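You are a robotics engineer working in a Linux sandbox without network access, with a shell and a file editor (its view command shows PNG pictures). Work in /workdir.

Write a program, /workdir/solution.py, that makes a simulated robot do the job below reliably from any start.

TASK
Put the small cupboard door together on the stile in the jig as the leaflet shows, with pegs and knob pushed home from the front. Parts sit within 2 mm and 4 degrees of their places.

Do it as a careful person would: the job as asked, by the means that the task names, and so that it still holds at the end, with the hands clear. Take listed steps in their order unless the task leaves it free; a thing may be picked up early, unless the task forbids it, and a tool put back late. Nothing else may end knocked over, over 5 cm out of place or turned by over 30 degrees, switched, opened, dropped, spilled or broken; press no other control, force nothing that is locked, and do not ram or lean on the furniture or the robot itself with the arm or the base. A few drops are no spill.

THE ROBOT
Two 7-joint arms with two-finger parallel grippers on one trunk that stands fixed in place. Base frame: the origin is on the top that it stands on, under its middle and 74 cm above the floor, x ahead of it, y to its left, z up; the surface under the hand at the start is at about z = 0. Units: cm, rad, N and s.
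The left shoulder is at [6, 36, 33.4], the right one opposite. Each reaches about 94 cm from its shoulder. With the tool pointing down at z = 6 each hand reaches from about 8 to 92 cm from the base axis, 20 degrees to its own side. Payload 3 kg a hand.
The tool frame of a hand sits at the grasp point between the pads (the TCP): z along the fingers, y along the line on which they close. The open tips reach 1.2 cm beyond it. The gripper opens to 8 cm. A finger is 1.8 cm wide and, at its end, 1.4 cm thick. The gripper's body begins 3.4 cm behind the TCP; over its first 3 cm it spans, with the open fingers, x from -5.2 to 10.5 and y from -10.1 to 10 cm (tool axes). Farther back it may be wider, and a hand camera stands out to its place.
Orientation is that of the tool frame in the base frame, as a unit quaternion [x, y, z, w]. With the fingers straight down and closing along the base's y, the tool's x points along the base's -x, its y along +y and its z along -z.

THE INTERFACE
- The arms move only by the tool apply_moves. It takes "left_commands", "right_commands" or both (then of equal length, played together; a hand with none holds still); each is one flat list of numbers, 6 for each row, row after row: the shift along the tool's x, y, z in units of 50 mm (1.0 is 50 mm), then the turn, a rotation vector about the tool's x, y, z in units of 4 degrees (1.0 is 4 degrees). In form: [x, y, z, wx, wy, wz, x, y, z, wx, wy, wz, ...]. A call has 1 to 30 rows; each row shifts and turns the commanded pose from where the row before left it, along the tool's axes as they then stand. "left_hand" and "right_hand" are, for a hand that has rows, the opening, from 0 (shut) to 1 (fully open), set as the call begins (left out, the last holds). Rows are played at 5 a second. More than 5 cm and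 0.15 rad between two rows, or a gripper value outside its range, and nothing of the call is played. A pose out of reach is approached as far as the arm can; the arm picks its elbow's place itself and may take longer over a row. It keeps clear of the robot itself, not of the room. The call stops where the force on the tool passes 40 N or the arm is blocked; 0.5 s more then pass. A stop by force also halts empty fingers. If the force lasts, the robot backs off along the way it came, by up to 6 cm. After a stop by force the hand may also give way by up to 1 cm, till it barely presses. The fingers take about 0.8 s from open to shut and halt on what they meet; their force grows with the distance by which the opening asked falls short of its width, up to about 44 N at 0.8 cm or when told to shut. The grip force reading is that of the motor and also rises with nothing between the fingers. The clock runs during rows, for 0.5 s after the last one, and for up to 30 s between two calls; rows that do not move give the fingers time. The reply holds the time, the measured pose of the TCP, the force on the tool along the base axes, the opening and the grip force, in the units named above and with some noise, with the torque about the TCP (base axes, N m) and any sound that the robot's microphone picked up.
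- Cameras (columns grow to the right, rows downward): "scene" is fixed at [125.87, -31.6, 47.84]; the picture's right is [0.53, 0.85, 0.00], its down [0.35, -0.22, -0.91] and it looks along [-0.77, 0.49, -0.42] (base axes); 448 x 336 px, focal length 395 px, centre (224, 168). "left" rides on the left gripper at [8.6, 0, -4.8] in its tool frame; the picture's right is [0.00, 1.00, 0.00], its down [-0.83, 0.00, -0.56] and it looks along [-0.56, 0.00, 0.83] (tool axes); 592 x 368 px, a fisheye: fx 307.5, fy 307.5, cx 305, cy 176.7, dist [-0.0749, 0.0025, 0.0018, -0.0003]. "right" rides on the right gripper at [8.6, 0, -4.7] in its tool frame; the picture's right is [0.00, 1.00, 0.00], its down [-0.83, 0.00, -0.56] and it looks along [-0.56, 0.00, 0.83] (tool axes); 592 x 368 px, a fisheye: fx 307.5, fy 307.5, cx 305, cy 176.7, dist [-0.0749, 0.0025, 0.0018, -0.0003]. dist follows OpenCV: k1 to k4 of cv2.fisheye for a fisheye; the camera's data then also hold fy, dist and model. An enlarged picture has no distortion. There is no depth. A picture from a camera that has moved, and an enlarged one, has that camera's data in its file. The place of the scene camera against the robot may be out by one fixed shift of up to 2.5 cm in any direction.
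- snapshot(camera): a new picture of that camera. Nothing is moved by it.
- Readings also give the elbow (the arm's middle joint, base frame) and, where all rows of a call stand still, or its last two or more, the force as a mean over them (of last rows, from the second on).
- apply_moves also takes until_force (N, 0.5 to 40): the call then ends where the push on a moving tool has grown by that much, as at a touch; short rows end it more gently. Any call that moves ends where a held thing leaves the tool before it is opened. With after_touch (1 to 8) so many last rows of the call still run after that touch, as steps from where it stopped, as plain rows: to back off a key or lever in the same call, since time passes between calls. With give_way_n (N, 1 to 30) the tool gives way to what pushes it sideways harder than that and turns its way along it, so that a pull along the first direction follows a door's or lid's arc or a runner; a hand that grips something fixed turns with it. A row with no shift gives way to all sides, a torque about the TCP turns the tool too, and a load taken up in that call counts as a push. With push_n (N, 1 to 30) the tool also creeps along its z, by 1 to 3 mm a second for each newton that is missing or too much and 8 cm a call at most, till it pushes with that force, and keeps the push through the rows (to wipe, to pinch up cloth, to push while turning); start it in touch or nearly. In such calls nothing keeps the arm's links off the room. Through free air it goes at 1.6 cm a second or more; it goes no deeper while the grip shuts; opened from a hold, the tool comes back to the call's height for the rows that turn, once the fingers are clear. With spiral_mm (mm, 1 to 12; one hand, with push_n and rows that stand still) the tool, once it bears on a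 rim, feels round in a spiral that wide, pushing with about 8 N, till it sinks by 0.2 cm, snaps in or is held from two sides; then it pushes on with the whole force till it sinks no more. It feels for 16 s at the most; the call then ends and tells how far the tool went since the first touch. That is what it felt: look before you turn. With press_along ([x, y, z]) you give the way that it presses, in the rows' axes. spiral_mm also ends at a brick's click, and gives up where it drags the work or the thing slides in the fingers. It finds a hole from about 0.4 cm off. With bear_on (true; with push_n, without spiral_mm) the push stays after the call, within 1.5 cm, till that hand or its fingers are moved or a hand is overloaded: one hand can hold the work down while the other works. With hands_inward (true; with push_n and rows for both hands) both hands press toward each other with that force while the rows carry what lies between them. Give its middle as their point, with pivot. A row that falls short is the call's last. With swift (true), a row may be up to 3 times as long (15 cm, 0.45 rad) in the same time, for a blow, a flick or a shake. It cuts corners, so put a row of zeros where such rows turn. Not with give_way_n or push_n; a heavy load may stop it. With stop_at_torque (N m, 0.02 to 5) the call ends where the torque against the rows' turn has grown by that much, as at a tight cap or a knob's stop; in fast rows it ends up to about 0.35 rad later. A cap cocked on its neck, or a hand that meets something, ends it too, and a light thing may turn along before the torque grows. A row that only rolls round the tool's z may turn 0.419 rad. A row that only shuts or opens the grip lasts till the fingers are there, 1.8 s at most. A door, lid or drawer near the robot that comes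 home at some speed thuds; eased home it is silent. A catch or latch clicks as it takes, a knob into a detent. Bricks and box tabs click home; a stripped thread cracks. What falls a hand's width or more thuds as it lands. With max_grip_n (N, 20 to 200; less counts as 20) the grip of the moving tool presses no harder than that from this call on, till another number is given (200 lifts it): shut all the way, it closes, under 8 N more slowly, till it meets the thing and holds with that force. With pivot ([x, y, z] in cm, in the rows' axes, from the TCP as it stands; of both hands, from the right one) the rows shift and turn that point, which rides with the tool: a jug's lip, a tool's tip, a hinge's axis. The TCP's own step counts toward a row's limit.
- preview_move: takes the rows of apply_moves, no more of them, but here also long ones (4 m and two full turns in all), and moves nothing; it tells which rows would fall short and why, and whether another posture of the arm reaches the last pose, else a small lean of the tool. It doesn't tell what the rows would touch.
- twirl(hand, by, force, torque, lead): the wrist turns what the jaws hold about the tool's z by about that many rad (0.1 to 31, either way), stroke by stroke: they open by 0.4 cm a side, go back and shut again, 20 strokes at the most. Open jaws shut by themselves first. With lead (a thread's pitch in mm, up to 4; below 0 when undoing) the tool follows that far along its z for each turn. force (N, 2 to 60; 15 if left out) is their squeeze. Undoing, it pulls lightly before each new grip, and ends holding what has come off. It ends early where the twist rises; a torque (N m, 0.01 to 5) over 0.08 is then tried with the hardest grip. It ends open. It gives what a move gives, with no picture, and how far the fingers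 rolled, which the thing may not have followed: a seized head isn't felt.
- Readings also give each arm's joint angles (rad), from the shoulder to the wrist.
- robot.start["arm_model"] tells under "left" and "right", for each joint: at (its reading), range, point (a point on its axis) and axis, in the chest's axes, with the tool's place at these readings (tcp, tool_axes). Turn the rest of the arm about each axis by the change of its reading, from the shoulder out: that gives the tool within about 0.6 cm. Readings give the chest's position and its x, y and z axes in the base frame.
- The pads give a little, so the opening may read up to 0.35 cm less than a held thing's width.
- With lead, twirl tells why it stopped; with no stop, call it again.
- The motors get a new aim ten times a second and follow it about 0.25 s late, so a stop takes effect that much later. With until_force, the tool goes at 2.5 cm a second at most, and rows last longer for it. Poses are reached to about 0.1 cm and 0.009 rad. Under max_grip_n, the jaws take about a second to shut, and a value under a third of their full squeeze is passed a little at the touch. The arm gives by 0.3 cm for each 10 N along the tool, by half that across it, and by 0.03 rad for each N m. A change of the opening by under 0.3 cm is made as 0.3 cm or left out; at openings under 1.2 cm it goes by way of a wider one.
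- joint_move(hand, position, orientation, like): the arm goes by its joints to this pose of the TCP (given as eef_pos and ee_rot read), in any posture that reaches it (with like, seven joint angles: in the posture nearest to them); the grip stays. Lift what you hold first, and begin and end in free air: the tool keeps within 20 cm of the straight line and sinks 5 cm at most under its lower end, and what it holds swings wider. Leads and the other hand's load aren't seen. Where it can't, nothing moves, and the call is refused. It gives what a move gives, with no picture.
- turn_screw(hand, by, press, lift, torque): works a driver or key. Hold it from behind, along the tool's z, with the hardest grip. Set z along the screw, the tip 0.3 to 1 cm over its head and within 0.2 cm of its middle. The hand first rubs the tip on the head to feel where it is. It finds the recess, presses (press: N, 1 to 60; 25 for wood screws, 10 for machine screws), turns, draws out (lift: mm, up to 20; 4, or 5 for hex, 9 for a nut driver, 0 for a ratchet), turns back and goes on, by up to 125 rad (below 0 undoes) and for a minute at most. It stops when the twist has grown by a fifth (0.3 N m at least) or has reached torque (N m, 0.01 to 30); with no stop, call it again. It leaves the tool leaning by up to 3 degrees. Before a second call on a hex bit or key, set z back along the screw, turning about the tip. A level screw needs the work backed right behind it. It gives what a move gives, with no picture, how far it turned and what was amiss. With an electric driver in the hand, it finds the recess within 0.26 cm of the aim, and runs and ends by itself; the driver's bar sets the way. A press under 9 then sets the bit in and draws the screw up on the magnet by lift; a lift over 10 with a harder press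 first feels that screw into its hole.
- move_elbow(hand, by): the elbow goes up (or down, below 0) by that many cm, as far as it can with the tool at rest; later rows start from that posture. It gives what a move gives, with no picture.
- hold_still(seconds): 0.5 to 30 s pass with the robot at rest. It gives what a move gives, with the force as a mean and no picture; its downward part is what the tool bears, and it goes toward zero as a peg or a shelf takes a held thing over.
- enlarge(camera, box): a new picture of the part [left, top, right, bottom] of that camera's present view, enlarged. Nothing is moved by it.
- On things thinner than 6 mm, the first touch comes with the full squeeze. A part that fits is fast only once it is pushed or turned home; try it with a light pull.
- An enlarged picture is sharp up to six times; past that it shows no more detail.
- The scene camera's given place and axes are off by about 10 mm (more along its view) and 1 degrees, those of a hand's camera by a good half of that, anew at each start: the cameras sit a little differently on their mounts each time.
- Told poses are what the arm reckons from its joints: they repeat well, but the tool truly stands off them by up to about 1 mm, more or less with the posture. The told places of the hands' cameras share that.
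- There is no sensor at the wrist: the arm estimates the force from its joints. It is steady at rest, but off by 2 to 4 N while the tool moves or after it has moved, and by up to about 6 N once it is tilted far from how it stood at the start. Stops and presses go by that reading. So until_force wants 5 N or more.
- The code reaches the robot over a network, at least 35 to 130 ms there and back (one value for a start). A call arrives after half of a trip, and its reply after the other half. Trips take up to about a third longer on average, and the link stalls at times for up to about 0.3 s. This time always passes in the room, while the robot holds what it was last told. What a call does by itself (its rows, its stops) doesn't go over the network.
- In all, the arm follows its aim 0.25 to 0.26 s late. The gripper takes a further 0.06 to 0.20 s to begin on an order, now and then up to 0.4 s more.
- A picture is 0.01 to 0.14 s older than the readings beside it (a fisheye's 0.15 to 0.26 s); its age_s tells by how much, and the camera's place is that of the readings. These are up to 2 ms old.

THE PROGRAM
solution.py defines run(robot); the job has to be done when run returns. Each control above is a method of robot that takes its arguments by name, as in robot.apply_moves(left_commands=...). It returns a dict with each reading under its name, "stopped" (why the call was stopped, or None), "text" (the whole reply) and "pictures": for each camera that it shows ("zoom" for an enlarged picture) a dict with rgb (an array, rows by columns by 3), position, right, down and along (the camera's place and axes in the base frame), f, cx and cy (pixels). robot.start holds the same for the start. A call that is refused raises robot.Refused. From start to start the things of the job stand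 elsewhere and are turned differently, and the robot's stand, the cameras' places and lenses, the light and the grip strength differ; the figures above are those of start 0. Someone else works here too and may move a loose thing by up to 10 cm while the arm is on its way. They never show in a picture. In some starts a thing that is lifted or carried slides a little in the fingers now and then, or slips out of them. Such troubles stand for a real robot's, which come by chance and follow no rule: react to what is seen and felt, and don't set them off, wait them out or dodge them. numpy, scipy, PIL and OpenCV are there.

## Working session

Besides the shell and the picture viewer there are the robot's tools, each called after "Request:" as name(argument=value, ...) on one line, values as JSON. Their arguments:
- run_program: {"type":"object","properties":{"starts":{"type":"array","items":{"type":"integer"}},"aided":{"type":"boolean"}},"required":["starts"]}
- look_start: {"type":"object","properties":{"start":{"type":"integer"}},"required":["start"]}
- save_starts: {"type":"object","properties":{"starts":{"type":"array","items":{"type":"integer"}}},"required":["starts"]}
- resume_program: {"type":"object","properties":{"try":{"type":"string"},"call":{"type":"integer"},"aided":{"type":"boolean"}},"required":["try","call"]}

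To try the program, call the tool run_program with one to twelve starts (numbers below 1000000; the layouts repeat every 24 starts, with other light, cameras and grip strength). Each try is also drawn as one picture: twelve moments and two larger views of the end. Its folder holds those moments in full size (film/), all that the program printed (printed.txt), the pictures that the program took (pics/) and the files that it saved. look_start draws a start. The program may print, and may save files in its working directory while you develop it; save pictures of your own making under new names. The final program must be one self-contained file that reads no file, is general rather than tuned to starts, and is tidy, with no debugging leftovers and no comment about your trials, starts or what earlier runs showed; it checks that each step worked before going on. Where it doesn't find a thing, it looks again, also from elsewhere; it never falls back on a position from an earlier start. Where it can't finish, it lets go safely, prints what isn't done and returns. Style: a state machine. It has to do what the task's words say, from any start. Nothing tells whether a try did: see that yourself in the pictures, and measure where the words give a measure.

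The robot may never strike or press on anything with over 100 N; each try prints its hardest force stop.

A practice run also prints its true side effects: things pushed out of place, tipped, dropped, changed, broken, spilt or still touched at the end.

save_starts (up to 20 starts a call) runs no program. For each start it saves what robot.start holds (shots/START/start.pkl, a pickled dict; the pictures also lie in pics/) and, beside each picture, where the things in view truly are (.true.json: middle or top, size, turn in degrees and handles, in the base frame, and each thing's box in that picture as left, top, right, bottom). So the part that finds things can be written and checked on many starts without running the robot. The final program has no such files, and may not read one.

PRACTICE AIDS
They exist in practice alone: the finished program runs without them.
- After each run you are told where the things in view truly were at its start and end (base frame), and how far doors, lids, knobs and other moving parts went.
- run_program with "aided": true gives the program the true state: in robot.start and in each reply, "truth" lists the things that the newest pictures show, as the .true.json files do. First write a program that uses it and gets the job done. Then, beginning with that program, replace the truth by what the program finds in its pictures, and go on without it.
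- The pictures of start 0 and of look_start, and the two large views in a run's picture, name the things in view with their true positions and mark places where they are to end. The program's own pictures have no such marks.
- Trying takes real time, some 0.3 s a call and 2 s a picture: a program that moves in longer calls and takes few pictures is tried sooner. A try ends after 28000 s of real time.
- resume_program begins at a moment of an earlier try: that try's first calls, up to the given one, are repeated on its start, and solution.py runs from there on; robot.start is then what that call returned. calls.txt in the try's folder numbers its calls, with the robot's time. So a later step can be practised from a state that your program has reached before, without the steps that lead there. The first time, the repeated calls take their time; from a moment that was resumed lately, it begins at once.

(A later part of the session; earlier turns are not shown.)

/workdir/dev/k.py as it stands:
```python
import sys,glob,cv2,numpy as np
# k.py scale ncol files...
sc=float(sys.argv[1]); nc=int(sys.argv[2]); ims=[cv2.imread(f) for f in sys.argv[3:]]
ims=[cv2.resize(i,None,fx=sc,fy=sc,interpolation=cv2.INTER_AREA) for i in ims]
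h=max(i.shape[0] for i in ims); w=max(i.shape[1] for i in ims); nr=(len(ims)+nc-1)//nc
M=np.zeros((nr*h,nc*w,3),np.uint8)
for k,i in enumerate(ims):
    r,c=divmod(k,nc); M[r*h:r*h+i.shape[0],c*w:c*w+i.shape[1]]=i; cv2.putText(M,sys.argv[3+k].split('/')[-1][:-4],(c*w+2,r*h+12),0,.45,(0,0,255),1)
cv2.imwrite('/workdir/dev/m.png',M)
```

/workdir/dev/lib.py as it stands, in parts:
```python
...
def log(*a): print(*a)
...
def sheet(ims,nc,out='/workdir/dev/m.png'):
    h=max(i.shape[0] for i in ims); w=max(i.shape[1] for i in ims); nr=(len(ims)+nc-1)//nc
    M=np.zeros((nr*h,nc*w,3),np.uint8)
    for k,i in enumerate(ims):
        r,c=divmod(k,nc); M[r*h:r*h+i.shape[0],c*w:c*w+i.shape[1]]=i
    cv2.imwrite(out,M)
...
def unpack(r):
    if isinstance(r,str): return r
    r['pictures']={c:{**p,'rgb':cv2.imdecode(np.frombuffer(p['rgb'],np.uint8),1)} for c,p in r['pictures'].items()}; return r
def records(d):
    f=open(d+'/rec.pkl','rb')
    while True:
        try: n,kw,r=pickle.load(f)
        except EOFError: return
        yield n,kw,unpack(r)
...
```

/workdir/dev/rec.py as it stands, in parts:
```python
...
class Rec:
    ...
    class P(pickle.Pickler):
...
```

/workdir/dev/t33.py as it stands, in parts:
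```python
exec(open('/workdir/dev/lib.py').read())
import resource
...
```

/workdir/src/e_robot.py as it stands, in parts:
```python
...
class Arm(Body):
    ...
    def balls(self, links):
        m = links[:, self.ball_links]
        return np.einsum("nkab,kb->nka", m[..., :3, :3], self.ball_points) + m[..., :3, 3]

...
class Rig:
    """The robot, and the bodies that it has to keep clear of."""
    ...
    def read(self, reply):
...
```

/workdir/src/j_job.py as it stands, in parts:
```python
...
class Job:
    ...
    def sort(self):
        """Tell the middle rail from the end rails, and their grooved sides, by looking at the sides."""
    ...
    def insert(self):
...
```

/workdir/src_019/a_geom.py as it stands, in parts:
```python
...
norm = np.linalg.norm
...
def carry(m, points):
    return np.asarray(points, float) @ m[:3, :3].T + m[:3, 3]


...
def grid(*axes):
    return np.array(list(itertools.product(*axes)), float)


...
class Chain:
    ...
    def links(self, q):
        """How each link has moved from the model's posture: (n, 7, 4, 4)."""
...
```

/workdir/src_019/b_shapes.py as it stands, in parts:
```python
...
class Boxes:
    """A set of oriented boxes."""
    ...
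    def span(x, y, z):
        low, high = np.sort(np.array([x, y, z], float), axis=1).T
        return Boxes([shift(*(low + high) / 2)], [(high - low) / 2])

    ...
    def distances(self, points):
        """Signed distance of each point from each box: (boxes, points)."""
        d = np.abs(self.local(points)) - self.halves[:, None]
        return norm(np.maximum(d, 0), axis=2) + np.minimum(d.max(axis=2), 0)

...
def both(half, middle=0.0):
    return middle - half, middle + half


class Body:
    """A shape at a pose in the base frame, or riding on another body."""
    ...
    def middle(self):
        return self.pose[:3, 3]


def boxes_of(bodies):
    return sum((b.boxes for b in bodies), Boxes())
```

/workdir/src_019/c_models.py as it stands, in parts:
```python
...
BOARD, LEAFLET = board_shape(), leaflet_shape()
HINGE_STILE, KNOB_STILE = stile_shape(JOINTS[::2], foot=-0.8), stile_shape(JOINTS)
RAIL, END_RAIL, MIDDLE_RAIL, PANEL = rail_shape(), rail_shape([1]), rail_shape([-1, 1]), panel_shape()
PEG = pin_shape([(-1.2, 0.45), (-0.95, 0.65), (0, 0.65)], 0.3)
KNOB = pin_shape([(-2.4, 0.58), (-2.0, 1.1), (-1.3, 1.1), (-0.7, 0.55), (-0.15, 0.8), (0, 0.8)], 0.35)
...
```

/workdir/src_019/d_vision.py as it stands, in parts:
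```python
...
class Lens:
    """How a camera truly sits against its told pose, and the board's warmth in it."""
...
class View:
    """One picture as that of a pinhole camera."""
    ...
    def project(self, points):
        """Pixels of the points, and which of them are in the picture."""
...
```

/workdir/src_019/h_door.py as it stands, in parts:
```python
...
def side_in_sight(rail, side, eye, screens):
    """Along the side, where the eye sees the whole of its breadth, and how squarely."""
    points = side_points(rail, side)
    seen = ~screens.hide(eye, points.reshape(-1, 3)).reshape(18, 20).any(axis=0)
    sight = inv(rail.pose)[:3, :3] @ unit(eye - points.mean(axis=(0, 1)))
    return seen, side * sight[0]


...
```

View /workdir/dev/m.png

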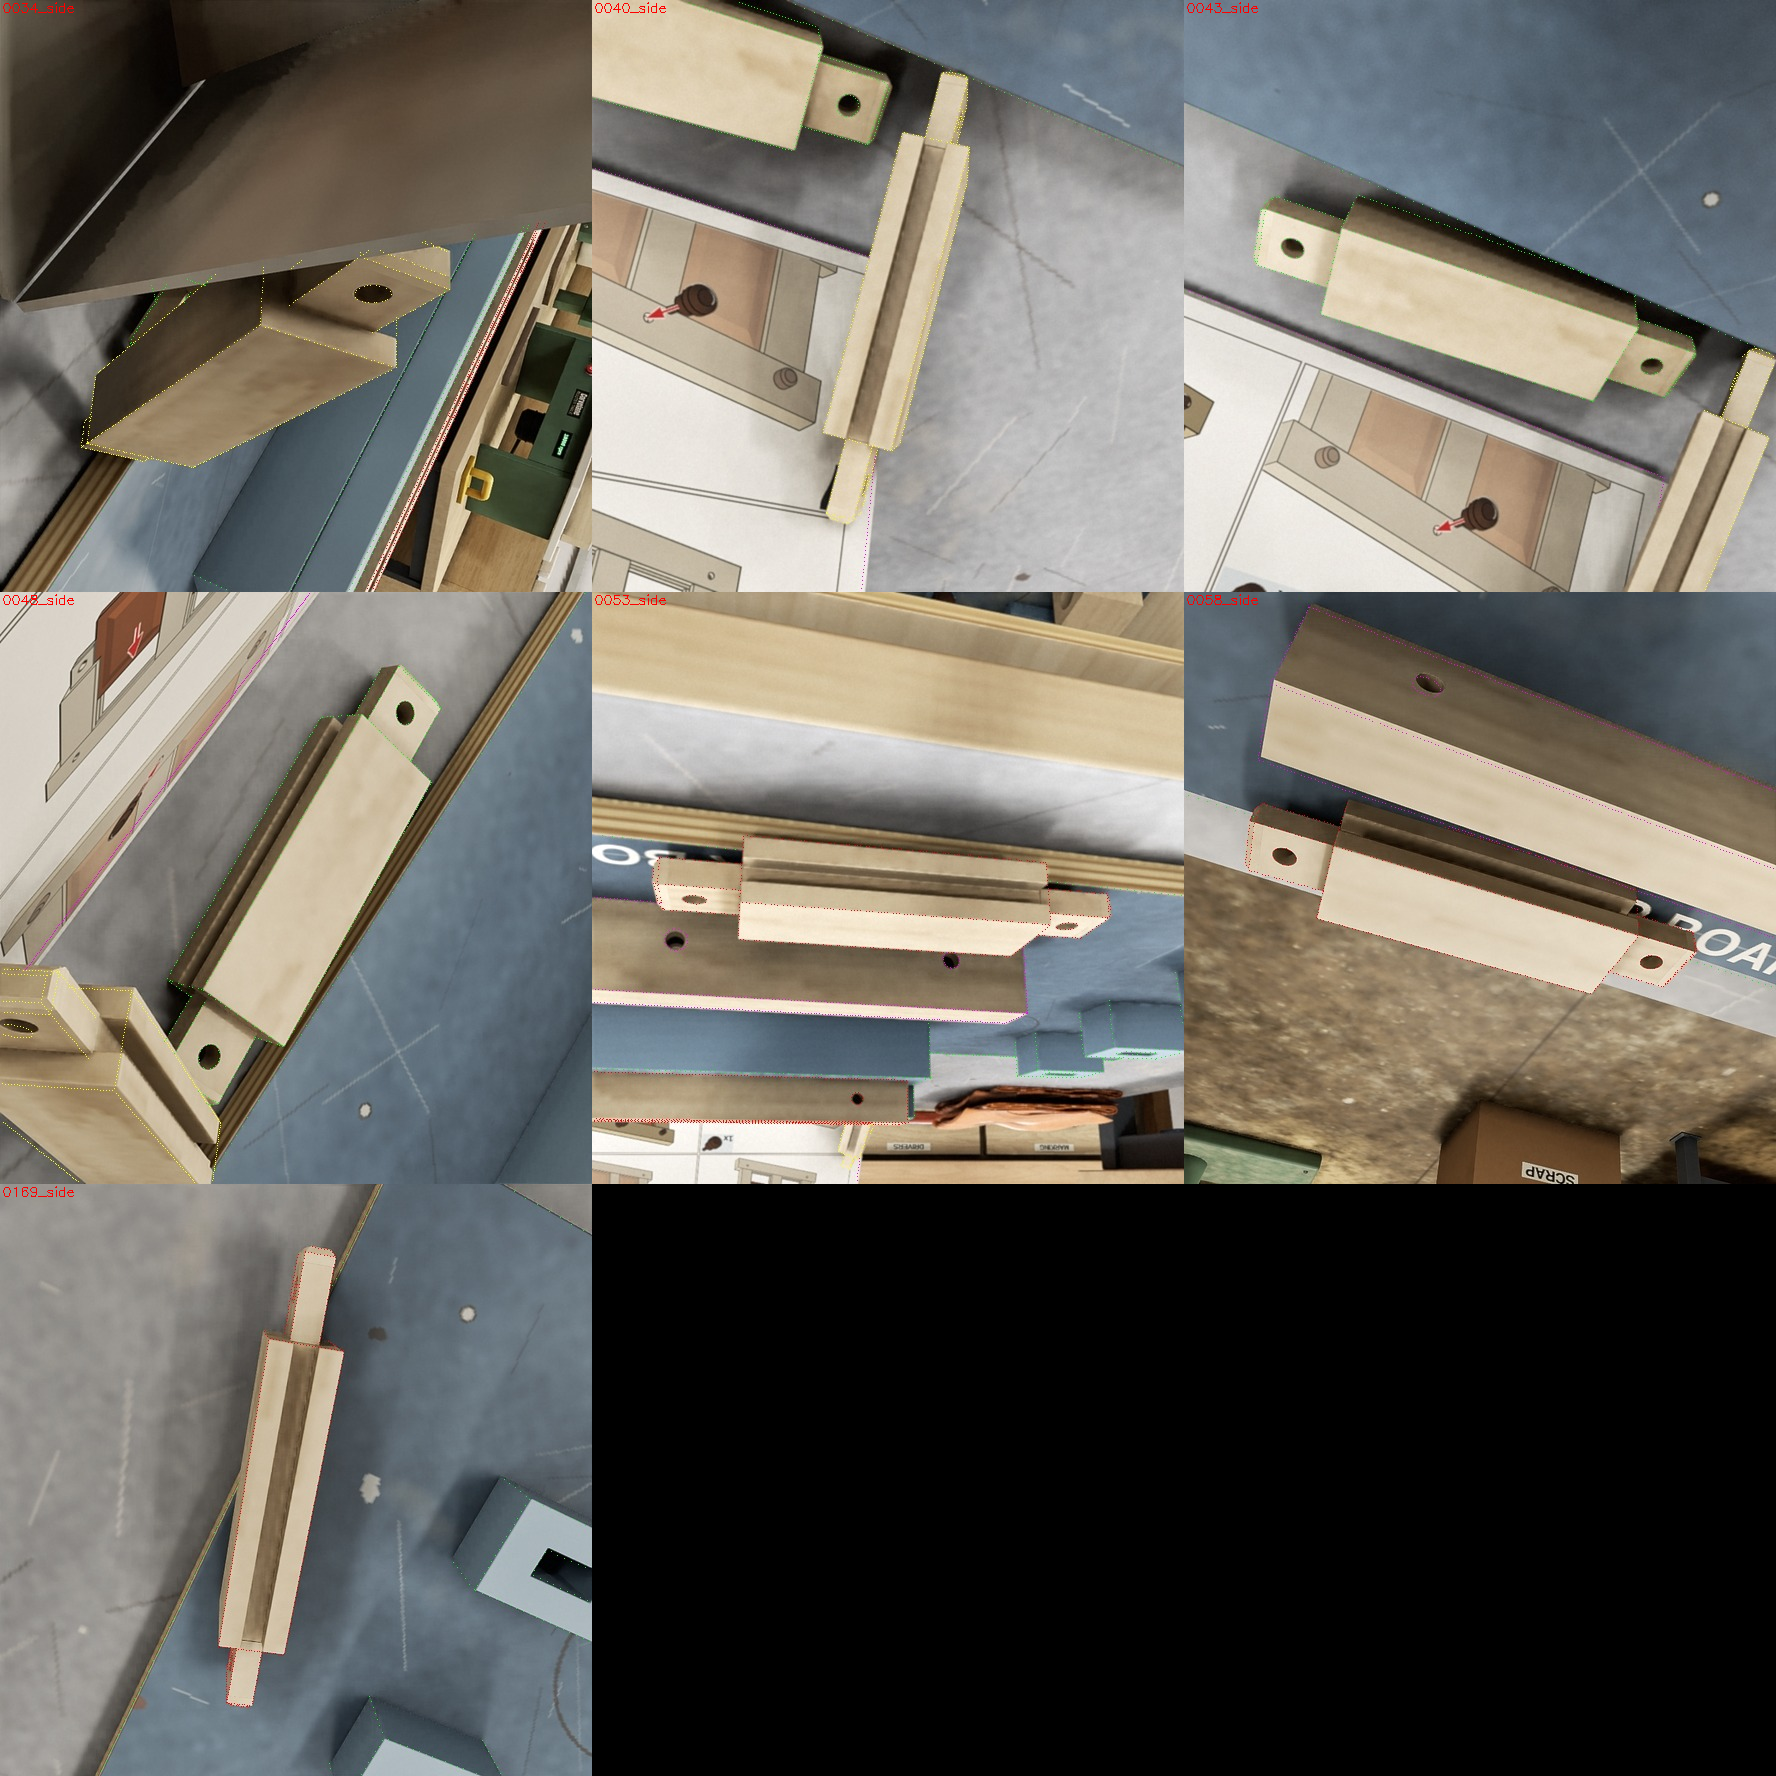

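```bash
cd /workdir; cat > dev/t34.py <<'E'
exec(open('/workdir/dev/lib.py').read())
import re
rows=[]
for f in sorted(glob.glob('/workdir/runs/0*/k/*_side.pkl')):
    vs,bs=pickle.load(open(f,'rb')); rgb,P,fo,c=vs[0]
    d=f.split('/k/')[0]; n=int(f.split('/')[-1][:4])
    m=[l for l in open(d+'/log.txt') if l.startswith(f'[{n} ') and 'groove' in l]
    if not m: continue
    side=int(m[0].split()[3]); old=float(m[0].split()[4])
    v=View(dict(rgb=rgb,f=fo,cx=c[0]+.5,cy=c[1]+.5,right=P[:3,0],down=P[:3,1],along=P[:3,2],position=P[:3,3]),Lens())
    SH={'board':BOARD,'hinge stile':HINGE_STILE,'leaflet':LEAFLET,'stile':KNOB_STILE,'panel':PANEL,'rail':RAIL,'peg':PEG,'knob':KNOB}
    B=[Body(k,SH[k],p) for k,p in bs]
    rails=[b for b in B if b.kind=='rail']
    rail=min(rails,key=lambda r:norm(v.project(r.middle[None])[0][0]-np.array(rgb.shape[1::-1])/2))
    scr=boxes_of([b for b in B if b is not rail])
    seen,sq=side_in_sight(rail,side,v.eye,scr)
    ys=np.linspace(-1.2,1.2,49)
    pts=carry(rail.pose,np.insert(grid(ys,np.linspace(-3.8,3.8,20)),0,1.6*side,axis=1)).reshape(49,20,3)
    px,ins=v.project(pts); seen&=ins[6:-6].all(axis=0)
    if seen.sum()<4: continue
    val=cv2.remap(v.light,px.astype('f4'),None,cv2.INTER_LINEAR)
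    rows.append((f,old,sq,val[:,seen],norm(px[4,10]-px[-5,10])))
pickle.dump(rows,open('/workdir/dev/sides.pkl','wb')); print(len(rows))
E
OMP_NUM_THREADS=1 python3 dev/t34.py
cat > dev/t35.py <<'E'
exec(open('/workdir/dev/lib.py').read())
rows=pickle.load(open('/workdir/dev/sides.pkl','rb'))
out=[]
for f,old,sq,val,w in rows:
    p=np.median(np.log(val+8),axis=1)[7:-7]   # -0.85..0.85, 35 samples
    d=p[3:]-p[:-3]
    k=np.arange(4,len(d)-4)
    mid=np.abs(-0.775+0.05*k)<0.52
    sharp=np.minimum(np.sign(d[k])*(d[k]-d[k-4]),np.sign(d[k])*(d[k]-d[k+4]))
    sharp=np.minimum(sharp,np.abs(d[k]))[mid].max()
    out.append((sharp,old,sq,w,f,val))
out.sort(key=lambda o:o[0])
ims=[]
for s,old,sq,w,f,val in out:
    if 0.03<s<0.3 or (old>0.15 and s<0.3):
        im=cv2.resize(np.clip(val/val[7:-7].max()*255,0,255).astype('u1'),(110,98),interpolation=cv2.INTER_NEAREST); im=np.dstack([np.pad(im,((26,4),(0,4)))]*3).copy()
        cv2.putText(im,f'{s:.2f} o{old:.2f} {sq:.1f}',(0,11),0,.38,(0,255,0),1); cv2.putText(im,f.split('/')[3].replace('start','')+' '+f.split('/')[-1][:4],(0,23),0,.38,(0,255,255),1); ims.append(im)
print(np.histogram([o[0] for o in out],[-1,0.01,.02,.03,.05,.08,.12,.2,.3,.5,9]),len(ims)); sheet(ims,12)
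E
python3 dev/t35.py
```

```text
224
(array([  1,   9,   4,  19,  27,  13,   0,   0,  18, 133]), array([-1.  ,  0.01,  0.02,  0.03,  0.05,  0.08,  0.12,  0.2 ,  0.3 ,  0.5 ,  9.  ])) 60
```

View /workdir/dev/m.png

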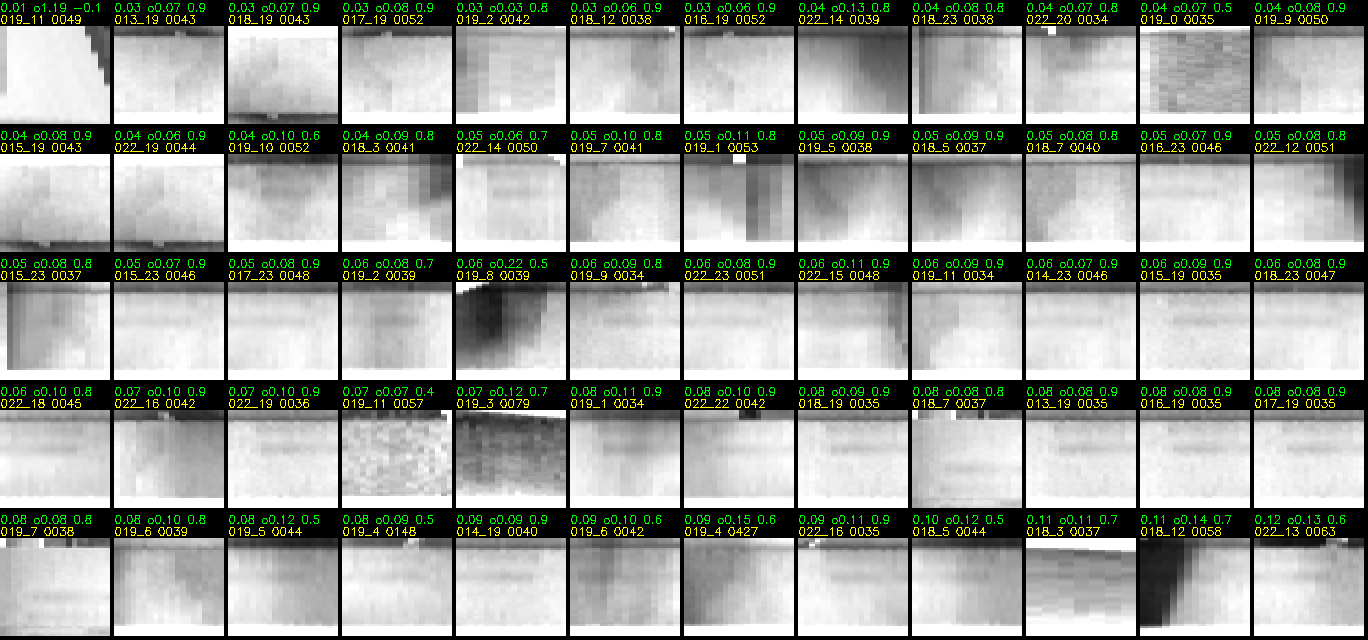

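```bash
cd /workdir; sed -i 's/if 0.03<s<0.3 or (old>0.15 and s<0.3):/if 0.12<s<0.62 or "022_start17" in f:/' dev/t35.py; python3 dev/t35.py
```

```text
(array([  1,   9,   4,  19,  27,  13,   0,   0,  18, 133]), array([-1.  ,  0.01,  0.02,  0.03,  0.05,  0.08,  0.12,  0.2 ,  0.3 ,  0.5 ,  9.  ])) 49
```

View /workdir/dev/m.png

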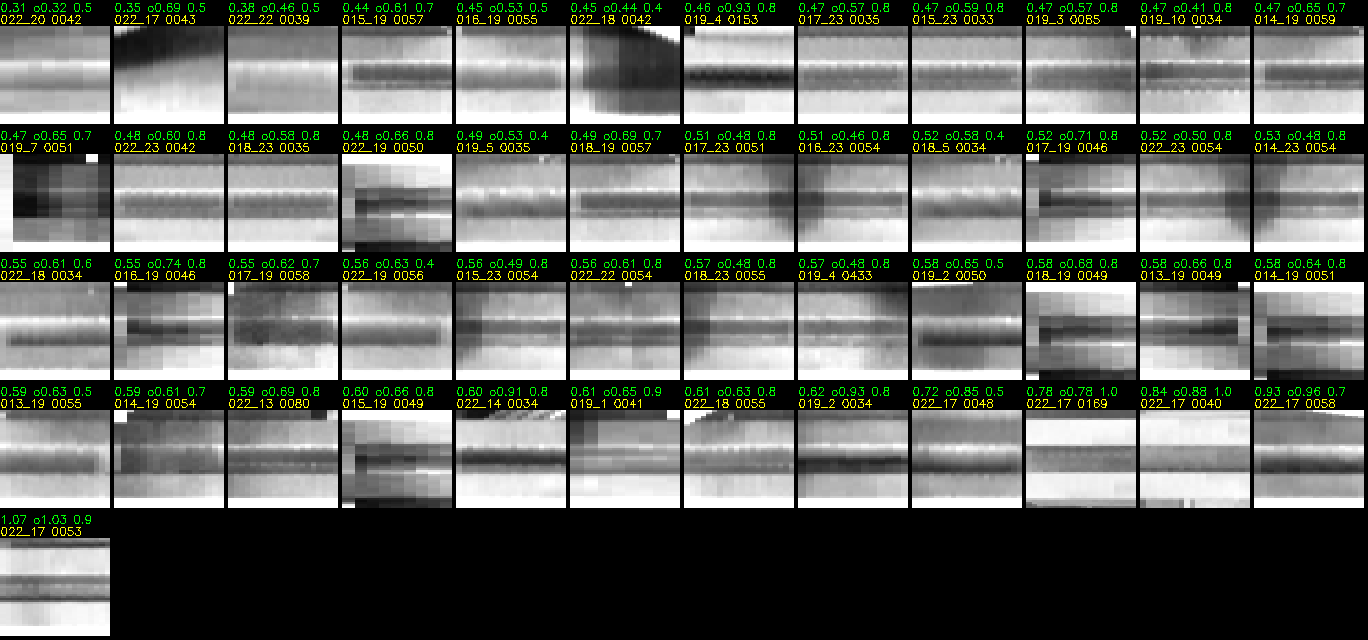

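```bash
cd /workdir; cat > dev/t35.py <<'E'
exec(open('/workdir/dev/lib.py').read())
rows=pickle.load(open('/workdir/dev/sides.pkl','rb'))
out=[]
for f,old,sq,val,w in rows:
    if sq<0.35 or val.shape[1]<6: continue
    L=np.log(val+8)[10:-10]   # -0.7..0.7
    d=np.median(L[4:]-L[:-4],axis=1)
    s=min(d.max(),-d.min())
    out.append((s,old,sq,w,f,val))
out.sort(key=lambda o:o[0])
ims=[]
for s,old,sq,w,f,val in out:
    if 0.05<s<0.3 or (old>0.15 and s<0.3):
        im=cv2.resize(np.clip(val/val[7:-7].max()*255,0,255).astype('u1'),(110,98),interpolation=cv2.INTER_NEAREST); im=np.dstack([np.pad(im,((26,4),(0,4)))]*3).copy()
        cv2.putText(im,f'{s:.2f} o{old:.2f} {sq:.1f}',(0,11),0,.38,(0,255,0),1); cv2.putText(im,f.split('/')[3].replace('start','')+' '+f.split('/')[-1][:4],(0,23),0,.38,(0,255,255),1); ims.append(im)
print(np.histogram([o[0] for o in out],[-1,0.01,.02,.03,.05,.08,.12,.2,.3,.5,9]),len(ims)); sheet(ims,12)
E
python3 dev/t35.py
```

```text
(array([ 33,   8,   6,  12,  14,   0,   1,   4,  30, 115]), array([-1.  ,  0.01,  0.02,  0.03,  0.05,  0.08,  0.12,  0.2 ,  0.3 ,  0.5 ,  9.  ])) 20
```

View /workdir/dev/m.png

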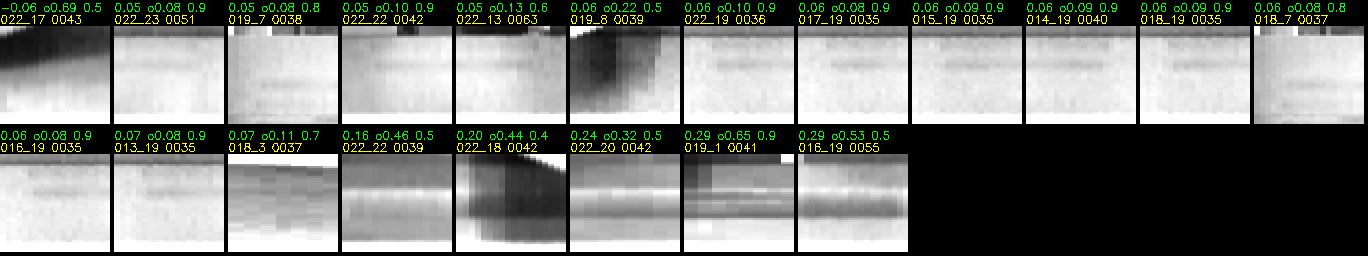

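```bash
cd /workdir; cat > dev/t36.py <<'E'
exec(open('/workdir/dev/lib.py').read())
for d in sorted(glob.glob('/workdir/runs/01[89]*')+glob.glob('/workdir/runs/02*')):
    if not 'refused' in open(d+'/log.txt').read(): continue
    f=open(d+'/rec.pkl','rb'); n=-1; last=None; shown=0
    while True:
        try: name,kw,r=pickle.load(f)
        except Exception: break
        n+=1
        if isinstance(r,str):
            h=kw.get('hand'); o='left' if h=='right' else 'right'
            if shown<4: print(d[14:],n,r[:40],h,'from',np.round(last[h+'_eef_pos']),'to',np.round(kw['position']),'\n     q0',np.round(last[h+'_joint angles'],2),'q1',np.round(kw['like'],2),'other',np.round(last[o+'_eef_pos']))
            shown+=1
        elif 'left_eef_pos' in r: last=r
E
python3 dev/t36.py
```

```text
018_start5 92 it found no way there; nothing moved left from [ 66. -14.  12.] to [44. -3. 20.] 
     q0 [0.52 1.16 0.04 0.87 0.78 1.3  1.19] q1 [ 0.42  0.28  0.17  2.12  0.83  1.1  -2.29] other [ 39. -49.  46.]
019_start8 147 it found no way there; nothing moved right from [ 59. -18.  38.] to [32. -0. 22.] 
     q0 [ 0.43  0.12 -0.38  1.91  0.86  1.46  0.13] q1 [ 2.13  0.01 -1.03  2.37  2.62 -0.29 -2.36] other [39. 49. 46.]
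019_start8 149 it found no way there; nothing moved right from [51.  2. 28.] to [32. -0. 22.] 
     q0 [ 0.9   0.06 -0.35  2.3   1.63  0.78 -0.81] q1 [ 2.13  0.01 -1.03  2.37  2.62 -0.29 -2.36] other [39. 49. 46.]Traceback (most recent call last):
  File "/workdir/dev/t36.py", line 3, in <module>
    if not 'refused' in open(d+'/log.txt').read(): continue
                        ~~~~^^^^^^^^^^^^^^
FileNotFoundError: [Errno 2] No such file or directory: '/workdir/runs/020_start4/log.txt'
```

```bash
cd /workdir; sed -i "s#glob.glob('/workdir/runs/02\*')#glob.glob('/workdir/runs/022*')#" dev/t36.py; python3 dev/t36.py | tail -n +7; python3 - <<'E'
import pickle,numpy as np
s=pickle.load(open('/workdir/shots/20/start.pkl','rb'))
for a in ('left','right'): print(np.round(s['arm_model'][a]['range'],2).T, np.round(s['arm_model'][a]['point'],1), s['chest position'])
E
```

```text
022_start18 68 it found no way there; nothing moved right from [ 65. -26.   9.] to [51. -2. 25.] 
     q0 [-0.06  0.52  0.26  2.07  2.18  0.25  0.55] q1 [ 0.48  0.43 -0.    1.7   0.47  1.58 -2.37] other [39. 49. 46.]
022_start18 69 it found no way there; nothing moved right from [ 65. -26.   9.] to [ 61. -14.  26.] 
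     q0 [-0.06  0.52  0.26  2.07  2.18  0.25  0.55] q1 [ 0.17  0.42 -0.03  1.75  0.77  1.5  -1.75] other [39. 49. 46.]
022_start18 70 it found no way there; nothing moved right from [ 65. -26.   9.] to [45.  3. 28.] 
     q0 [-0.06  0.52  0.26  2.07  2.18  0.25  0.55] q1 [ 0.58  0.37  0.03  1.73  0.46  1.59 -2.36] other [39. 49. 46.]
022_start18 71 it found no way there; nothing moved right from [ 65. -26.   9.] to [55. -1. 28.] 
     q0 [-0.06  0.52  0.26  2.07  2.18  0.25  0.55] q1 [ 0.35  0.35  0.05  1.81  0.83  1.36 -1.67] other [39. 49. 46.]
022_start19 431 it found no way there; nothing moved right from [38. 13. 38.] to [33. 32. 11.] 
     q0 [ 0.76  0.07  0.23  1.87 -0.03  1.2  -1.86] q1 [ 1.17  0.82  0.03  1.42 -0.03  0.9  -2.72] other [26. 67. 46.]
022_start19 433 it found no way there; nothing moved right from [36. 22. 32.] to [33. 32. 11.] 
     q0 [ 0.92  0.33  0.2   1.66 -0.04  1.16 -2.26] q1 [ 1.17  0.82  0.03  1.42 -0.03  0.9  -2.72] other [26. 67. 46.]
022_start19 435 it found no way there; nothing moved right from [34. 27. 30.] to [33. 32. 11.] 
     q0 [ 1.    0.47  0.17  1.51 -0.05  1.17 -2.48] q1 [ 1.17  0.82  0.03  1.42 -0.03  0.9  -2.72] other [26. 67. 46.]
022_start19 436 it found no way there; nothing moved right from [34. 27. 30.] to [33. 32. 17.] 
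     q0 [ 1.    0.47  0.17  1.51 -0.05  1.17 -2.48] q1 [ 1.16  0.73  0.03  1.41 -0.02  1.   -2.72] other [26. 67. 46.]
022_start20 233 it found no way there; nothing moved right from [40. 15. 32.] to [34. 36. 17.] 
     q0 [ 0.89  0.21  0.11  1.83 -0.04  1.1  -1.01] q1 [ 1.17  0.92  0.06  1.09 -0.05  1.12 -1.13] other [26. 67. 46.]
022_start20 235 it found no way there; nothing moved right from [40. 26. 23.] to [34. 36. 17.] 
     q0 [ 0.98  0.61  0.11  1.47 -0.07  1.06 -1.05] q1 [ 1.17  0.92  0.06  1.09 -0.05  1.12 -1.13] other [26. 67. 46.]
022_start20 237 it found no way there; nothing moved right from [39. 32. 25.] to [34. 36. 17.] 
     q0 [ 1.03  0.76  0.15  1.15 -0.1   1.23 -1.11] q1 [ 1.17  0.92  0.06  1.09 -0.05  1.12 -1.13] other [26. 67. 46.]
022_start20 239 it found no way there; nothing moved right from [34. 36. 23.] to [34. 36. 17.] 
     q0 [ 1.16  0.86  0.09  1.04 -0.07  1.24 -1.12] q1 [ 1.17  0.92  0.06  1.09 -0.05  1.12 -1.13] other [26. 67. 46.]
022_start22 504 it found no way there; nothing moved right from [51. 11. 27.] to [33. 32. 11.] 
     q0 [ 0.7   0.39  0.08  1.68  0.12  1.13 -1.06] q1 [ 1.12  0.82  0.09  1.42 -0.08  0.91 -2.69] other [26. 67. 46.]
022_start22 506 it found no way there; nothing moved right from [42. 21. 27.] to [33. 32. 11.] 
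     q0 [ 0.89  0.46  0.12  1.57  0.02  1.13 -1.85] q1 [ 1.12  0.82  0.09  1.42 -0.08  0.91 -2.69] other [26. 67. 46.]
022_start22 508 it found no way there; nothing moved right from [40. 24. 27.] to [33. 32. 11.] 
     q0 [ 0.96  0.52  0.09  1.49  0.    1.16 -2.09] q1 [ 1.12  0.82  0.09  1.42 -0.08  0.91 -2.69] other [26. 67. 46.]
022_start22 510 it found no way there; nothing moved right from [35. 29. 25.] to [33. 32. 11.] 
     q0 [ 1.06  0.59  0.11  1.44 -0.04  1.13 -2.31] q1 [ 1.12  0.82  0.09  1.42 -0.08  0.91 -2.69] other [26. 67. 46.]
[[-2.86 -1.73 -2.86  0.1  -2.86 -0.58 -3.65]
 [ 2.86  1.73  2.86  3.04  2.86  3.12  2.08]] [[  6.   36.    0. ]
 [  6.   36.    0. ]
 [-12.3  29.6  25. ]
 [ -6.2  32.1  30. ]
 [ 30.4  46.1  27.3]
 [ 30.4  46.1  27.3]
 [ 38.6  49.2  16.6]] [0.01, -0.01, 33.41]
[[-2.86 -1.73 -2.86  0.1  -2.86 -0.58 -3.65]
 [ 2.86  1.73  2.86  3.04  2.86  3.12  2.08]] [[  6.  -36.    0. ]
 [  6.  -36.    0. ]
 [ 14.9 -30.5  29.8]
 [ 21.3 -26.   27.1]
 [ 53.6  -3.9  24.3]
 [ 53.6  -3.9  24.3]
 [ 60.8   1.2  13.6]] [0.01, -0.01, 33.41]
```

```bash
cd /workdir; sed -n 236,242p runs/022_start20/calls.txt; cat > solution.py <<'E'
import numpy as np
def run(robot):
    s=robot.start
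    print(s['right_eef_pos'],s['right_ee_rot'],s['right_joint angles'])
    r=robot.preview_move(right_commands=[0,0,0.6,0,0,0]*4); print(r['text'])
    for c in ('scene','right','left'): robot.snapshot(camera=c)
    p=np.array(s['right_eef_pos'])
    for dz in (-6,-5,-4,-3,-2,-1):
        try:
            r=robot.joint_move(hand='right',position=(p+[0,0,dz]).tolist(),orientation=s['right_ee_rot'],like=s['right_joint angles']); print(dz,'ok',r['right_eef_pos']); break
        except robot.Refused as e: print(dz,e)
    r=robot.apply_moves(right_commands=[0,0,0.3,0,0,0]*4); print(r['text'])
    robot.snapshot(camera='scene')
E
```

```text
236 397.7 s joint_move
237 399.5 s hold_still
238 403.2 s joint_move
239 404.5 s joint_move
240 405.9 s hold_still
241 406.0 s enlarge
242 408.9 s apply_moves
```

Request:
resume_program(try="022_start20", call=238, aided=true)

```text
start 20: the program ran to its end; ended at 406 s after 7 calls; force stops 3, the hardest at 40 N; side effects: none; picture: runs/023_start20/film.png
truly, at the start (base frame, cm): knob stile middle [61.9, 29.3, 3.0], turned 135.0 degrees; end rail middle [66.7, -9.0, 2.4], turned -78.0 degrees; middle rail middle [68.1, 28.8, 2.4], turned 60.0 degrees; end rail middle [50.7, 10.0, 2.4], turned 59.0 degrees; cherry door panel middle [33.6, 36.4, 6.5], turned 135.0 degrees; cherry door panel middle [28.3, 31.1, 6.5], turned 135.0 degrees; walnut peg middle [48.9, 42.5, 3.2], turned 135.0 degrees; walnut peg middle [45.7, 45.7, 3.2], turned 135.0 degrees; walnut peg middle [42.5, 48.9, 3.2], turned 135.0 degrees; walnut peg middle [39.4, 52.1, 3.2], turned 135.0 degrees; walnut door knob middle [39.8, 42.6, 3.2], turned 135.0 degrees; hinge stile middle [50.6, 18.0, 6.0], turned 135.0 degrees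; door board middle [54.1, 21.6, 3.6], turned 135.0 degrees
truly, at the end (base frame, cm): knob stile middle [61.9, 29.3, 3.0], turned 135.0 degrees; end rail middle [57.7, 11.0, 12.1], turned 135.0 degrees; middle rail middle [50.6, 18.0, 12.1], turned -44.0 degrees; end rail middle [43.5, 25.1, 12.1], turned -45.0 degrees; cherry door panel middle [33.6, 36.4, 6.5], turned 135.0 degrees; cherry door panel middle [28.3, 31.1, 6.5], turned 135.0 degrees; walnut peg middle [48.9, 42.6, 3.2], turned 136.0 degrees; walnut peg middle [45.7, 45.7, 3.2], turned 136.0 degrees; walnut peg middle [42.5, 48.9, 3.2], turned 136.0 degrees; walnut peg middle [39.3, 52.1, 3.2], turned 136.0 degrees; walnut door knob middle [39.8, 42.6, 3.2], turned 135.0 degrees; folded orange t-shirt middle [44.4, -51.8, 3.1], turned -44.0 degrees; folded orange t-shirt middle [45.6, -51.6, 1.0], turned -46.0 degrees; truck chassis middle [81.7, -59.8, 18.5], turned -42.0 degrees; truck chassis middle [81.7, -59.8, 16.7], turned -45.0 degrees; truck chassis middle [81.7, -59.8, 14.9], turned -45.0 degrees
[51.75, -33.81, 37.96] [-0.264, 0.965, -0.01, -0.003] [-0.016, -0.304, 0.065, 2.274, 0.0, 1.171, -0.487]
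every row is in reach
-6 ok [51.77, -33.77, 31.92]
time: 405.5
left_eef_pos: [26.07, 66.61, 45.97]
left_ee_rot: [0.001, 1.0, 0.0, 0.001]
left_wrist_force: [-0.9, 0.6, -1.1]
left_ft_torque: [0.09, 0.07, -0.09]
left_finger_gap: 4.03
left_gripper_force: 0.1
left_joint angles: [-0.979, -0.613, -0.01, 2.327, -0.003, 1.426, -0.988]
left_elbow: [-0.39, 26.61, 64.0]
right_eef_pos: [51.73, -33.95, 26.02]
right_ee_rot: [-0.263, 0.965, -0.01, -0.003]
right_wrist_force: [-0.2, -1.9, -0.5]
right_ft_torque: [0.14, -0.05, 0.09]
right_finger_gap: 3.55
right_gripper_force: 0.0
right_joint angles: [0.075, -0.171, -0.024, 2.464, -0.031, 0.85, -0.461]
right_elbow: [8.71, -35.97, 65.89]
right joints allow a turn about the tool's z of: [2.618, -3.142]
chest position: [0.01, -0.01, 33.41]
chest axes: [[1.0, 0.0, 0.0], [0.0, 1.0, 0.0], [0.0, 0.0, 1.0]]
stops so far: 3, the hardest at 40 N
```

Request:
resume_program(try="022_start20", call=235, aided=true)

```text
start 20: the program ran to its end; ended at 400 s after 11 calls; force stops 3, the hardest at 40 N; side effects: none; picture: runs/024_start20/film.png
truly, at the start (base frame, cm): knob stile middle [61.9, 29.3, 3.0], turned 135.0 degrees; end rail middle [66.7, -9.0, 2.4], turned -78.0 degrees; middle rail middle [68.1, 28.8, 2.4], turned 60.0 degrees; end rail middle [50.7, 10.0, 2.4], turned 59.0 degrees; cherry door panel middle [33.6, 36.4, 6.5], turned 135.0 degrees; cherry door panel middle [28.3, 31.1, 6.5], turned 135.0 degrees; walnut peg middle [48.9, 42.5, 3.2], turned 135.0 degrees; walnut peg middle [45.7, 45.7, 3.2], turned 135.0 degrees; walnut peg middle [42.5, 48.9, 3.2], turned 135.0 degrees; walnut peg middle [39.4, 52.1, 3.2], turned 135.0 degrees; walnut door knob middle [39.8, 42.6, 3.2], turned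 135.0 degrees; hinge stile middle [50.6, 18.0, 6.0], turned 135.0 degrees; door board middle [54.1, 21.6, 3.6], turned 135.0 degrees
truly, at the end (base frame, cm): knob stile middle [61.9, 29.3, 3.0], turned 135.0 degrees; middle rail middle [50.6, 18.0, 12.1], turned -44.0 degrees; end rail middle [43.5, 25.1, 12.1], turned -45.0 degrees; cherry door panel middle [33.6, 36.4, 6.5], turned 135.0 degrees; cherry door panel middle [28.3, 31.1, 6.5], turned 135.0 degrees; walnut peg middle [48.9, 42.6, 3.2], turned 136.0 degrees; walnut peg middle [45.7, 45.7, 3.2], turned 136.0 degrees; walnut peg middle [42.5, 48.9, 3.2], turned 136.0 degrees; walnut peg middle [39.3, 52.1, 3.2], turned 136.0 degrees; walnut door knob middle [39.8, 42.6, 3.2], turned 135.0 degrees; hinge stile middle [50.6, 18.0, 6.0], turned 135.0 degrees; door board middle [54.1, 21.6, 3.6], turned 135.0 degrees; cupboard door leaflet middle [26.5, 7.9, 13.3], turned 137.0 degrees
[33.56, 36.16, 22.6] [0.924, -0.383, -0.003, -0.004] [1.126, 0.86, 0.134, 1.045, -0.103, 1.234, -1.11]
every row is in reach
-6 it found no way there; nothing moved
-5 it found no way there; nothing moved
-4 it found no way there; nothing moved
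-3 it found no way there; nothing moved
-2 ok [33.61, 36.12, 20.61]
time: 399.4
left_eef_pos: [26.02, 66.53, 45.98]
left_ee_rot: [0.001, 1.0, 0.0, 0.001]
left_wrist_force: [0.6, -0.8, 0.2]
left_ft_torque: [0.24, 0.21, -0.02]
left_finger_gap: 4.03
left_gripper_force: 0.1
left_joint angles: [-0.979, -0.614, -0.009, 2.328, -0.003, 1.426, -0.988]
left_elbow: [-0.49, 26.51, 64.0]
right_eef_pos: [33.58, 36.16, 14.64]
right_ee_rot: [0.924, -0.383, -0.004, -0.005]
right_wrist_force: [-2.5, -1.1, -0.1]
right_ft_torque: [0.14, -0.21, 0.09]
right_finger_gap: 3.55
right_gripper_force: 0.0
right_joint angles: [0.909, 1.002, 0.494, 1.094, -0.449, 1.134, -0.967]
right_elbow: [21.71, -9.47, 44.29]
right joints allow a turn about the tool's z of: [0.0, -2.793]
chest position: [0.01, -0.01, 33.41]
chest axes: [[1.0, 0.0, 0.0], [0.0, 1.0, 0.0], [0.0, 0.0, 1.0]]
stops so far: 3, the hardest at 40 N
```

```bash
cd /workdir; cat > dev/t36.py <<'E'
exec(open('/workdir/dev/lib.py').read())
rows=[]
for d in sorted(glob.glob('/workdir/runs/019*')+glob.glob('/workdir/runs/022*')):
    f=open(d+'/rec.pkl','rb'); st=unpack(pickle.load(f)[2])
    class R: start=st
    rig=Rig(R)
    while True:
        try: name,kw,r=pickle.load(f)
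        except Exception: break
        if name=='joint_move':
            arm=rig.left if kw['hand']=='left' else rig.right
            q=np.array(kw['like']); b=arm.balls(arm.chain.links(q))[0]
            g=Boxes.span((-20,3),both(3),(0,110)).distances(b)[0]-arm.ball_radii
            dq=0 if isinstance(r,str) else norm(np.array(r[arm.name+'_joint angles'])-q)
            rows.append((g.min(),isinstance(r,str),d[14:],arm.name,g.argmin(),b[g.argmin()].round(),dq))
rows.sort(key=lambda r:r[0])
for r in rows[:45]: print('%.1f'%r[0],*r[1:6],'%.2f'%r[6])
print(len(rows), np.percentile([r[6] for r in rows],[50,90,99,100]))
E
python3 dev/t36.py
```

```text
1.8 False 019_start9 right 10 [ 9. -2. 47.] 0.02
1.8 False 019_start1 right 10 [ 9. -2. 47.] 0.20
1.9 False 019_start7 right 10 [ 9. -2. 47.] 0.05
1.9 False 022_start22 right 10 [ 9. -2. 47.] 0.09
2.0 False 022_start19 right 10 [ 9. -2. 47.] 0.01
2.1 False 019_start5 right 10 [ 9. -2. 47.] 0.14
2.2 False 022_start12 right 10 [ 9.  3. 46.] 0.07
2.2 False 019_start6 right 10 [ 9.  3. 47.] 0.07
2.2 False 022_start13 right 10 [ 9.  3. 46.] 0.07
2.2 False 019_start3 right 10 [ 9.  3. 47.] 0.06
2.3 False 022_start14 right 10 [ 9.  3. 47.] 0.06
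2.3 False 022_start23 right 10 [ 9.  3. 47.] 0.07
2.3 False 022_start15 right 10 [ 9.  3. 47.] 0.06
2.4 True 022_start20 right 5 [11. -6. 46.] 0.00
2.4 True 022_start20 right 5 [11. -6. 46.] 0.00
2.4 True 022_start20 right 5 [11. -6. 46.] 0.00
2.4 True 022_start20 right 5 [11. -6. 46.] 0.00
2.4 True 022_start20 right 5 [11. -6. 46.] 0.00
2.4 False 022_start16 right 10 [ 9.  4. 47.] 0.06
3.0 False 022_start12 right 12 [11. -1. 40.] 0.15
3.3 False 019_start11 right 5 [12. -6. 46.] 0.04
3.3 False 022_start23 right 5 [12. -4. 41.] 0.06
3.3 False 019_start8 right 10 [10. -1. 47.] 0.08
3.4 False 019_start6 right 10 [10.  3. 56.] 0.01
3.4 False 022_start18 right 10 [10. -3. 41.] 0.05
3.4 False 022_start20 right 5 [11. -7. 48.] 0.03
3.4 False 022_start20 right 5 [11. -7. 48.] 0.04
3.4 False 022_start20 right 5 [11. -7. 48.] 0.05
3.4 True 022_start18 right 10 [10.  0. 42.] 0.00
3.4 False 022_start20 right 5 [11. -7. 48.] 0.03
3.4 True 022_start20 right 5 [12. -6. 46.] 0.00
3.4 True 022_start20 right 5 [12. -6. 46.] 0.00
3.4 True 022_start20 right 5 [12. -6. 46.] 0.00
3.4 True 022_start20 right 5 [12. -6. 46.] 0.00
3.4 True 022_start20 right 5 [12. -6. 46.] 0.00
3.4 True 022_start20 right 5 [12. -6. 46.] 0.00
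3.4 True 022_start20 right 5 [12. -6. 46.] 0.00
3.4 True 022_start20 right 5 [12. -6. 46.] 0.00
3.4 True 022_start20 right 5 [12. -6. 46.] 0.00
3.4 True 022_start20 right 5 [12. -6. 46.] 0.00
3.4 True 022_start20 right 5 [12. -6. 46.] 0.00
3.4 True 022_start20 right 5 [12. -6. 46.] 0.00
3.4 True 022_start20 right 5 [12. -6. 46.] 0.00
3.4 True 022_start20 right 5 [12. -6. 46.] 0.00
3.4 True 022_start20 right 5 [12. -6. 46.] 0.00
2450 [0.025 0.082 0.229 2.445]
```

```bash
cd /workdir; cat > dev/t37.py <<'E'
exec(open('/workdir/dev/lib.py').read())
d='/workdir/runs/'+sys.argv[1]; a,b=int(sys.argv[2]),int(sys.argv[3])
for n,(name,kw,r) in enumerate(records(d)):
    if a<=n<=b and name!='enlarge':
        h='left' if 'left_commands' in kw or kw.get('hand')=='left' else 'right'
        print(n,name,{k:(len(v)//6 if 'commands' in k else np.round(v,2) if k!='hand' else v) for k,v in kw.items() if k not in('like','orientation')})
        if isinstance(r,str): print('   ',r); continue
        print('    t',r['time'],h,r[h+'_eef_pos'],'F',r[h+'_wrist_force'],'gap',r[h+'_finger_gap'],r[h+'_gripper_force'],'q',np.round(r[h+'_joint angles'],2),(r['stopped'] or '')[:400])
    if n>b: break
E
python3 dev/t37.py 022_start20 66 71;  python3 dev/t37.py 022_start20 93 96;python3 dev/t37.py 022_start20 106 109; python3 dev/k.py 0.6 2 runs/022_start20/k/00{65,73,91,99}_refit.jpg; ls runs/022_start20/k | head -20
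```

```text
67 apply_moves {'left_commands': 5}
    t 137.2 left [68.16, 28.82, 5.57] F [0.9, 0.8, 1.1] gap 3.65 0.1 q [ 0.11  0.65  0.01  1.91 -0.    0.59 -1.97] 
68 apply_moves {'until_force': np.int64(5), 'left_commands': 8}
    t 139.3 left [68.19, 28.75, 4.65] F [0.2, -0.1, 0.9] gap 3.62 0.1 q [ 0.11  0.67  0.01  1.9  -0.    0.57 -1.97] stopped in row 8 (left hand): the force on the tool changed by as much as was asked; the commanded pose now lies on the row's line, as far along as the tool got
69 apply_moves {'push_n': np.int64(7), 'press_along': array([ 0., -0.,  1.]), 'left_commands': 22}
    t 143.2 left [72.16, 24.76, 4.64] F [-0.2, 0.1, 2.1] gap 3.65 0.0 q [ 0.13  0.77  0.04  1.7  -0.05  0.67 -2.04] stopped in row 17 (left hand): the force on the tool passed its limit at 40 N (the readings are from after the stop); the commanded pose is now the measured one
70 apply_moves {'left_commands': 1}
    t 144.0 left [72.18, 24.82, 6.07] F [-0.1, -0.6, 0.6] gap 3.65 0.1 q [ 0.12  0.74  0.05  1.7  -0.05  0.69 -2.04] 
71 apply_moves {'left_commands': 5}
    t 145.6 left [72.2, 24.78, 13.13] F [0.8, 0.0, 0.6] gap 3.65 0.0 q [ 0.11  0.61  0.06  1.72 -0.05  0.8  -2.04] 
93 apply_moves {'left_commands': 5}
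    t 183.8 left [50.71, 9.93, 5.53] F [-1.1, -0.3, 0.4] gap 3.65 0.0 q [ 0.36  0.44  0.15  2.32 -0.14  0.39 -1.5 ] 
94 apply_moves {'until_force': np.int64(5), 'left_commands': 8}
    t 185.9 left [50.81, 9.84, 4.65] F [-0.5, 0.7, 0.6] gap 3.65 0.0 q [ 0.36  0.46  0.15  2.31 -0.14  0.38 -1.49] stopped in row 8 (left hand): the force on the tool changed by as much as was asked; the commanded pose now lies on the row's line, as far along as the tool got
95 apply_moves {'push_n': np.int64(7), 'press_along': array([ 0.01, -0.  ,  1.  ]), 'left_commands': 27}
    t 187.9 left [50.81, 9.74, 4.63] F [-0.5, 0.0, 1.4] gap 3.65 0.1 q [ 0.36  0.47  0.14  2.31 -0.15  0.38 -1.49] stopped in row 7 (left hand): the force on the tool passed its limit at 40 N (the readings are from after the stop); the commanded pose is now the measured one
96 apply_moves {'left_commands': 1}
    t 188.7 left [50.82, 9.77, 6.16] F [0.0, -0.8, 0.5] gap 3.65 0.1 q [ 0.35  0.43  0.16  2.31 -0.14  0.41 -1.5 ] 
106 apply_moves {'left_commands': 5}
    t 205.1 left [50.1, 8.96, 5.29] F [-0.2, 0.0, 1.2] gap 3.65 0.1 q [ 0.54  0.45  0.03  2.28 -0.58  0.49 -1.02] 
107 apply_moves {'until_force': np.int64(5), 'left_commands': 8}
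    t 206.7 left [50.17, 8.9, 4.79] F [1.0, 0.1, 1.2] gap 3.65 0.1 q [ 0.54  0.46  0.02  2.27 -0.59  0.48 -1.02] stopped in row 5 (left hand): the force on the tool changed by as much as was asked; the commanded pose now lies on the row's line, as far along as the tool got
108 apply_moves {'push_n': np.int64(7), 'press_along': array([-0.25, -0.  ,  0.97]), 'left_commands': 25}
    t 212.3 left [55.77, -1.0, 4.67] F [-0.4, 1.8, 6.0] gap 3.65 0.8 q [ 0.45  0.65  0.19  1.98 -0.72  0.46 -1.67] 
109 apply_moves {'left_commands': 1}
    t 213.1 left [55.86, -0.97, 5.91] F [1.3, -0.9, 1.5] gap 3.65 0.0 q [ 0.44  0.62  0.2   2.   -0.71  0.46 -1.69] 
0034_side.jpg
0034_side.pkl
0039_side.jpg
0039_side.pkl
0042_side.jpg
0042_side.pkl
0048_side.jpg
0048_side.pkl
0051_side.jpg
0051_side.pkl
0057_side.jpg
0057_side.pkl
0066_refit.jpg
0066_refit.pkl
0073_refit.jpg
0073_refit.pkl
0079_refit.jpg
0079_refit.pkl
0086_refit.jpg
0086_refit.pkl[ WARN:0@0.006] global loadsave.cpp:275 findDecoder imread_('runs/022_start20/k/0065_refit.jpg'): can't open/read file: check file path/integrity
[ WARN:0@0.012] global loadsave.cpp:275 findDecoder imread_('runs/022_start20/k/0091_refit.jpg'): can't open/read file: check file path/integrity
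Traceback (most recent call last):
  File "/workdir/dev/k.py", line 4, in <module>
    ims=[cv2.resize(i,None,fx=sc,fy=sc,interpolation=cv2.INTER_AREA) for i in ims]
         ~~~~~~~~~~^^^^^^^^^^^^^^^^^^^^^^^^^^^^^^^^^^^^^^^^^^^^^^^^^
cv2.error: OpenCV(4.12.0) /io/opencv/modules/imgproc/src/resize.cpp:4208: error: (-215:Assertion failed) !ssize.empty() in function 'resize'
```

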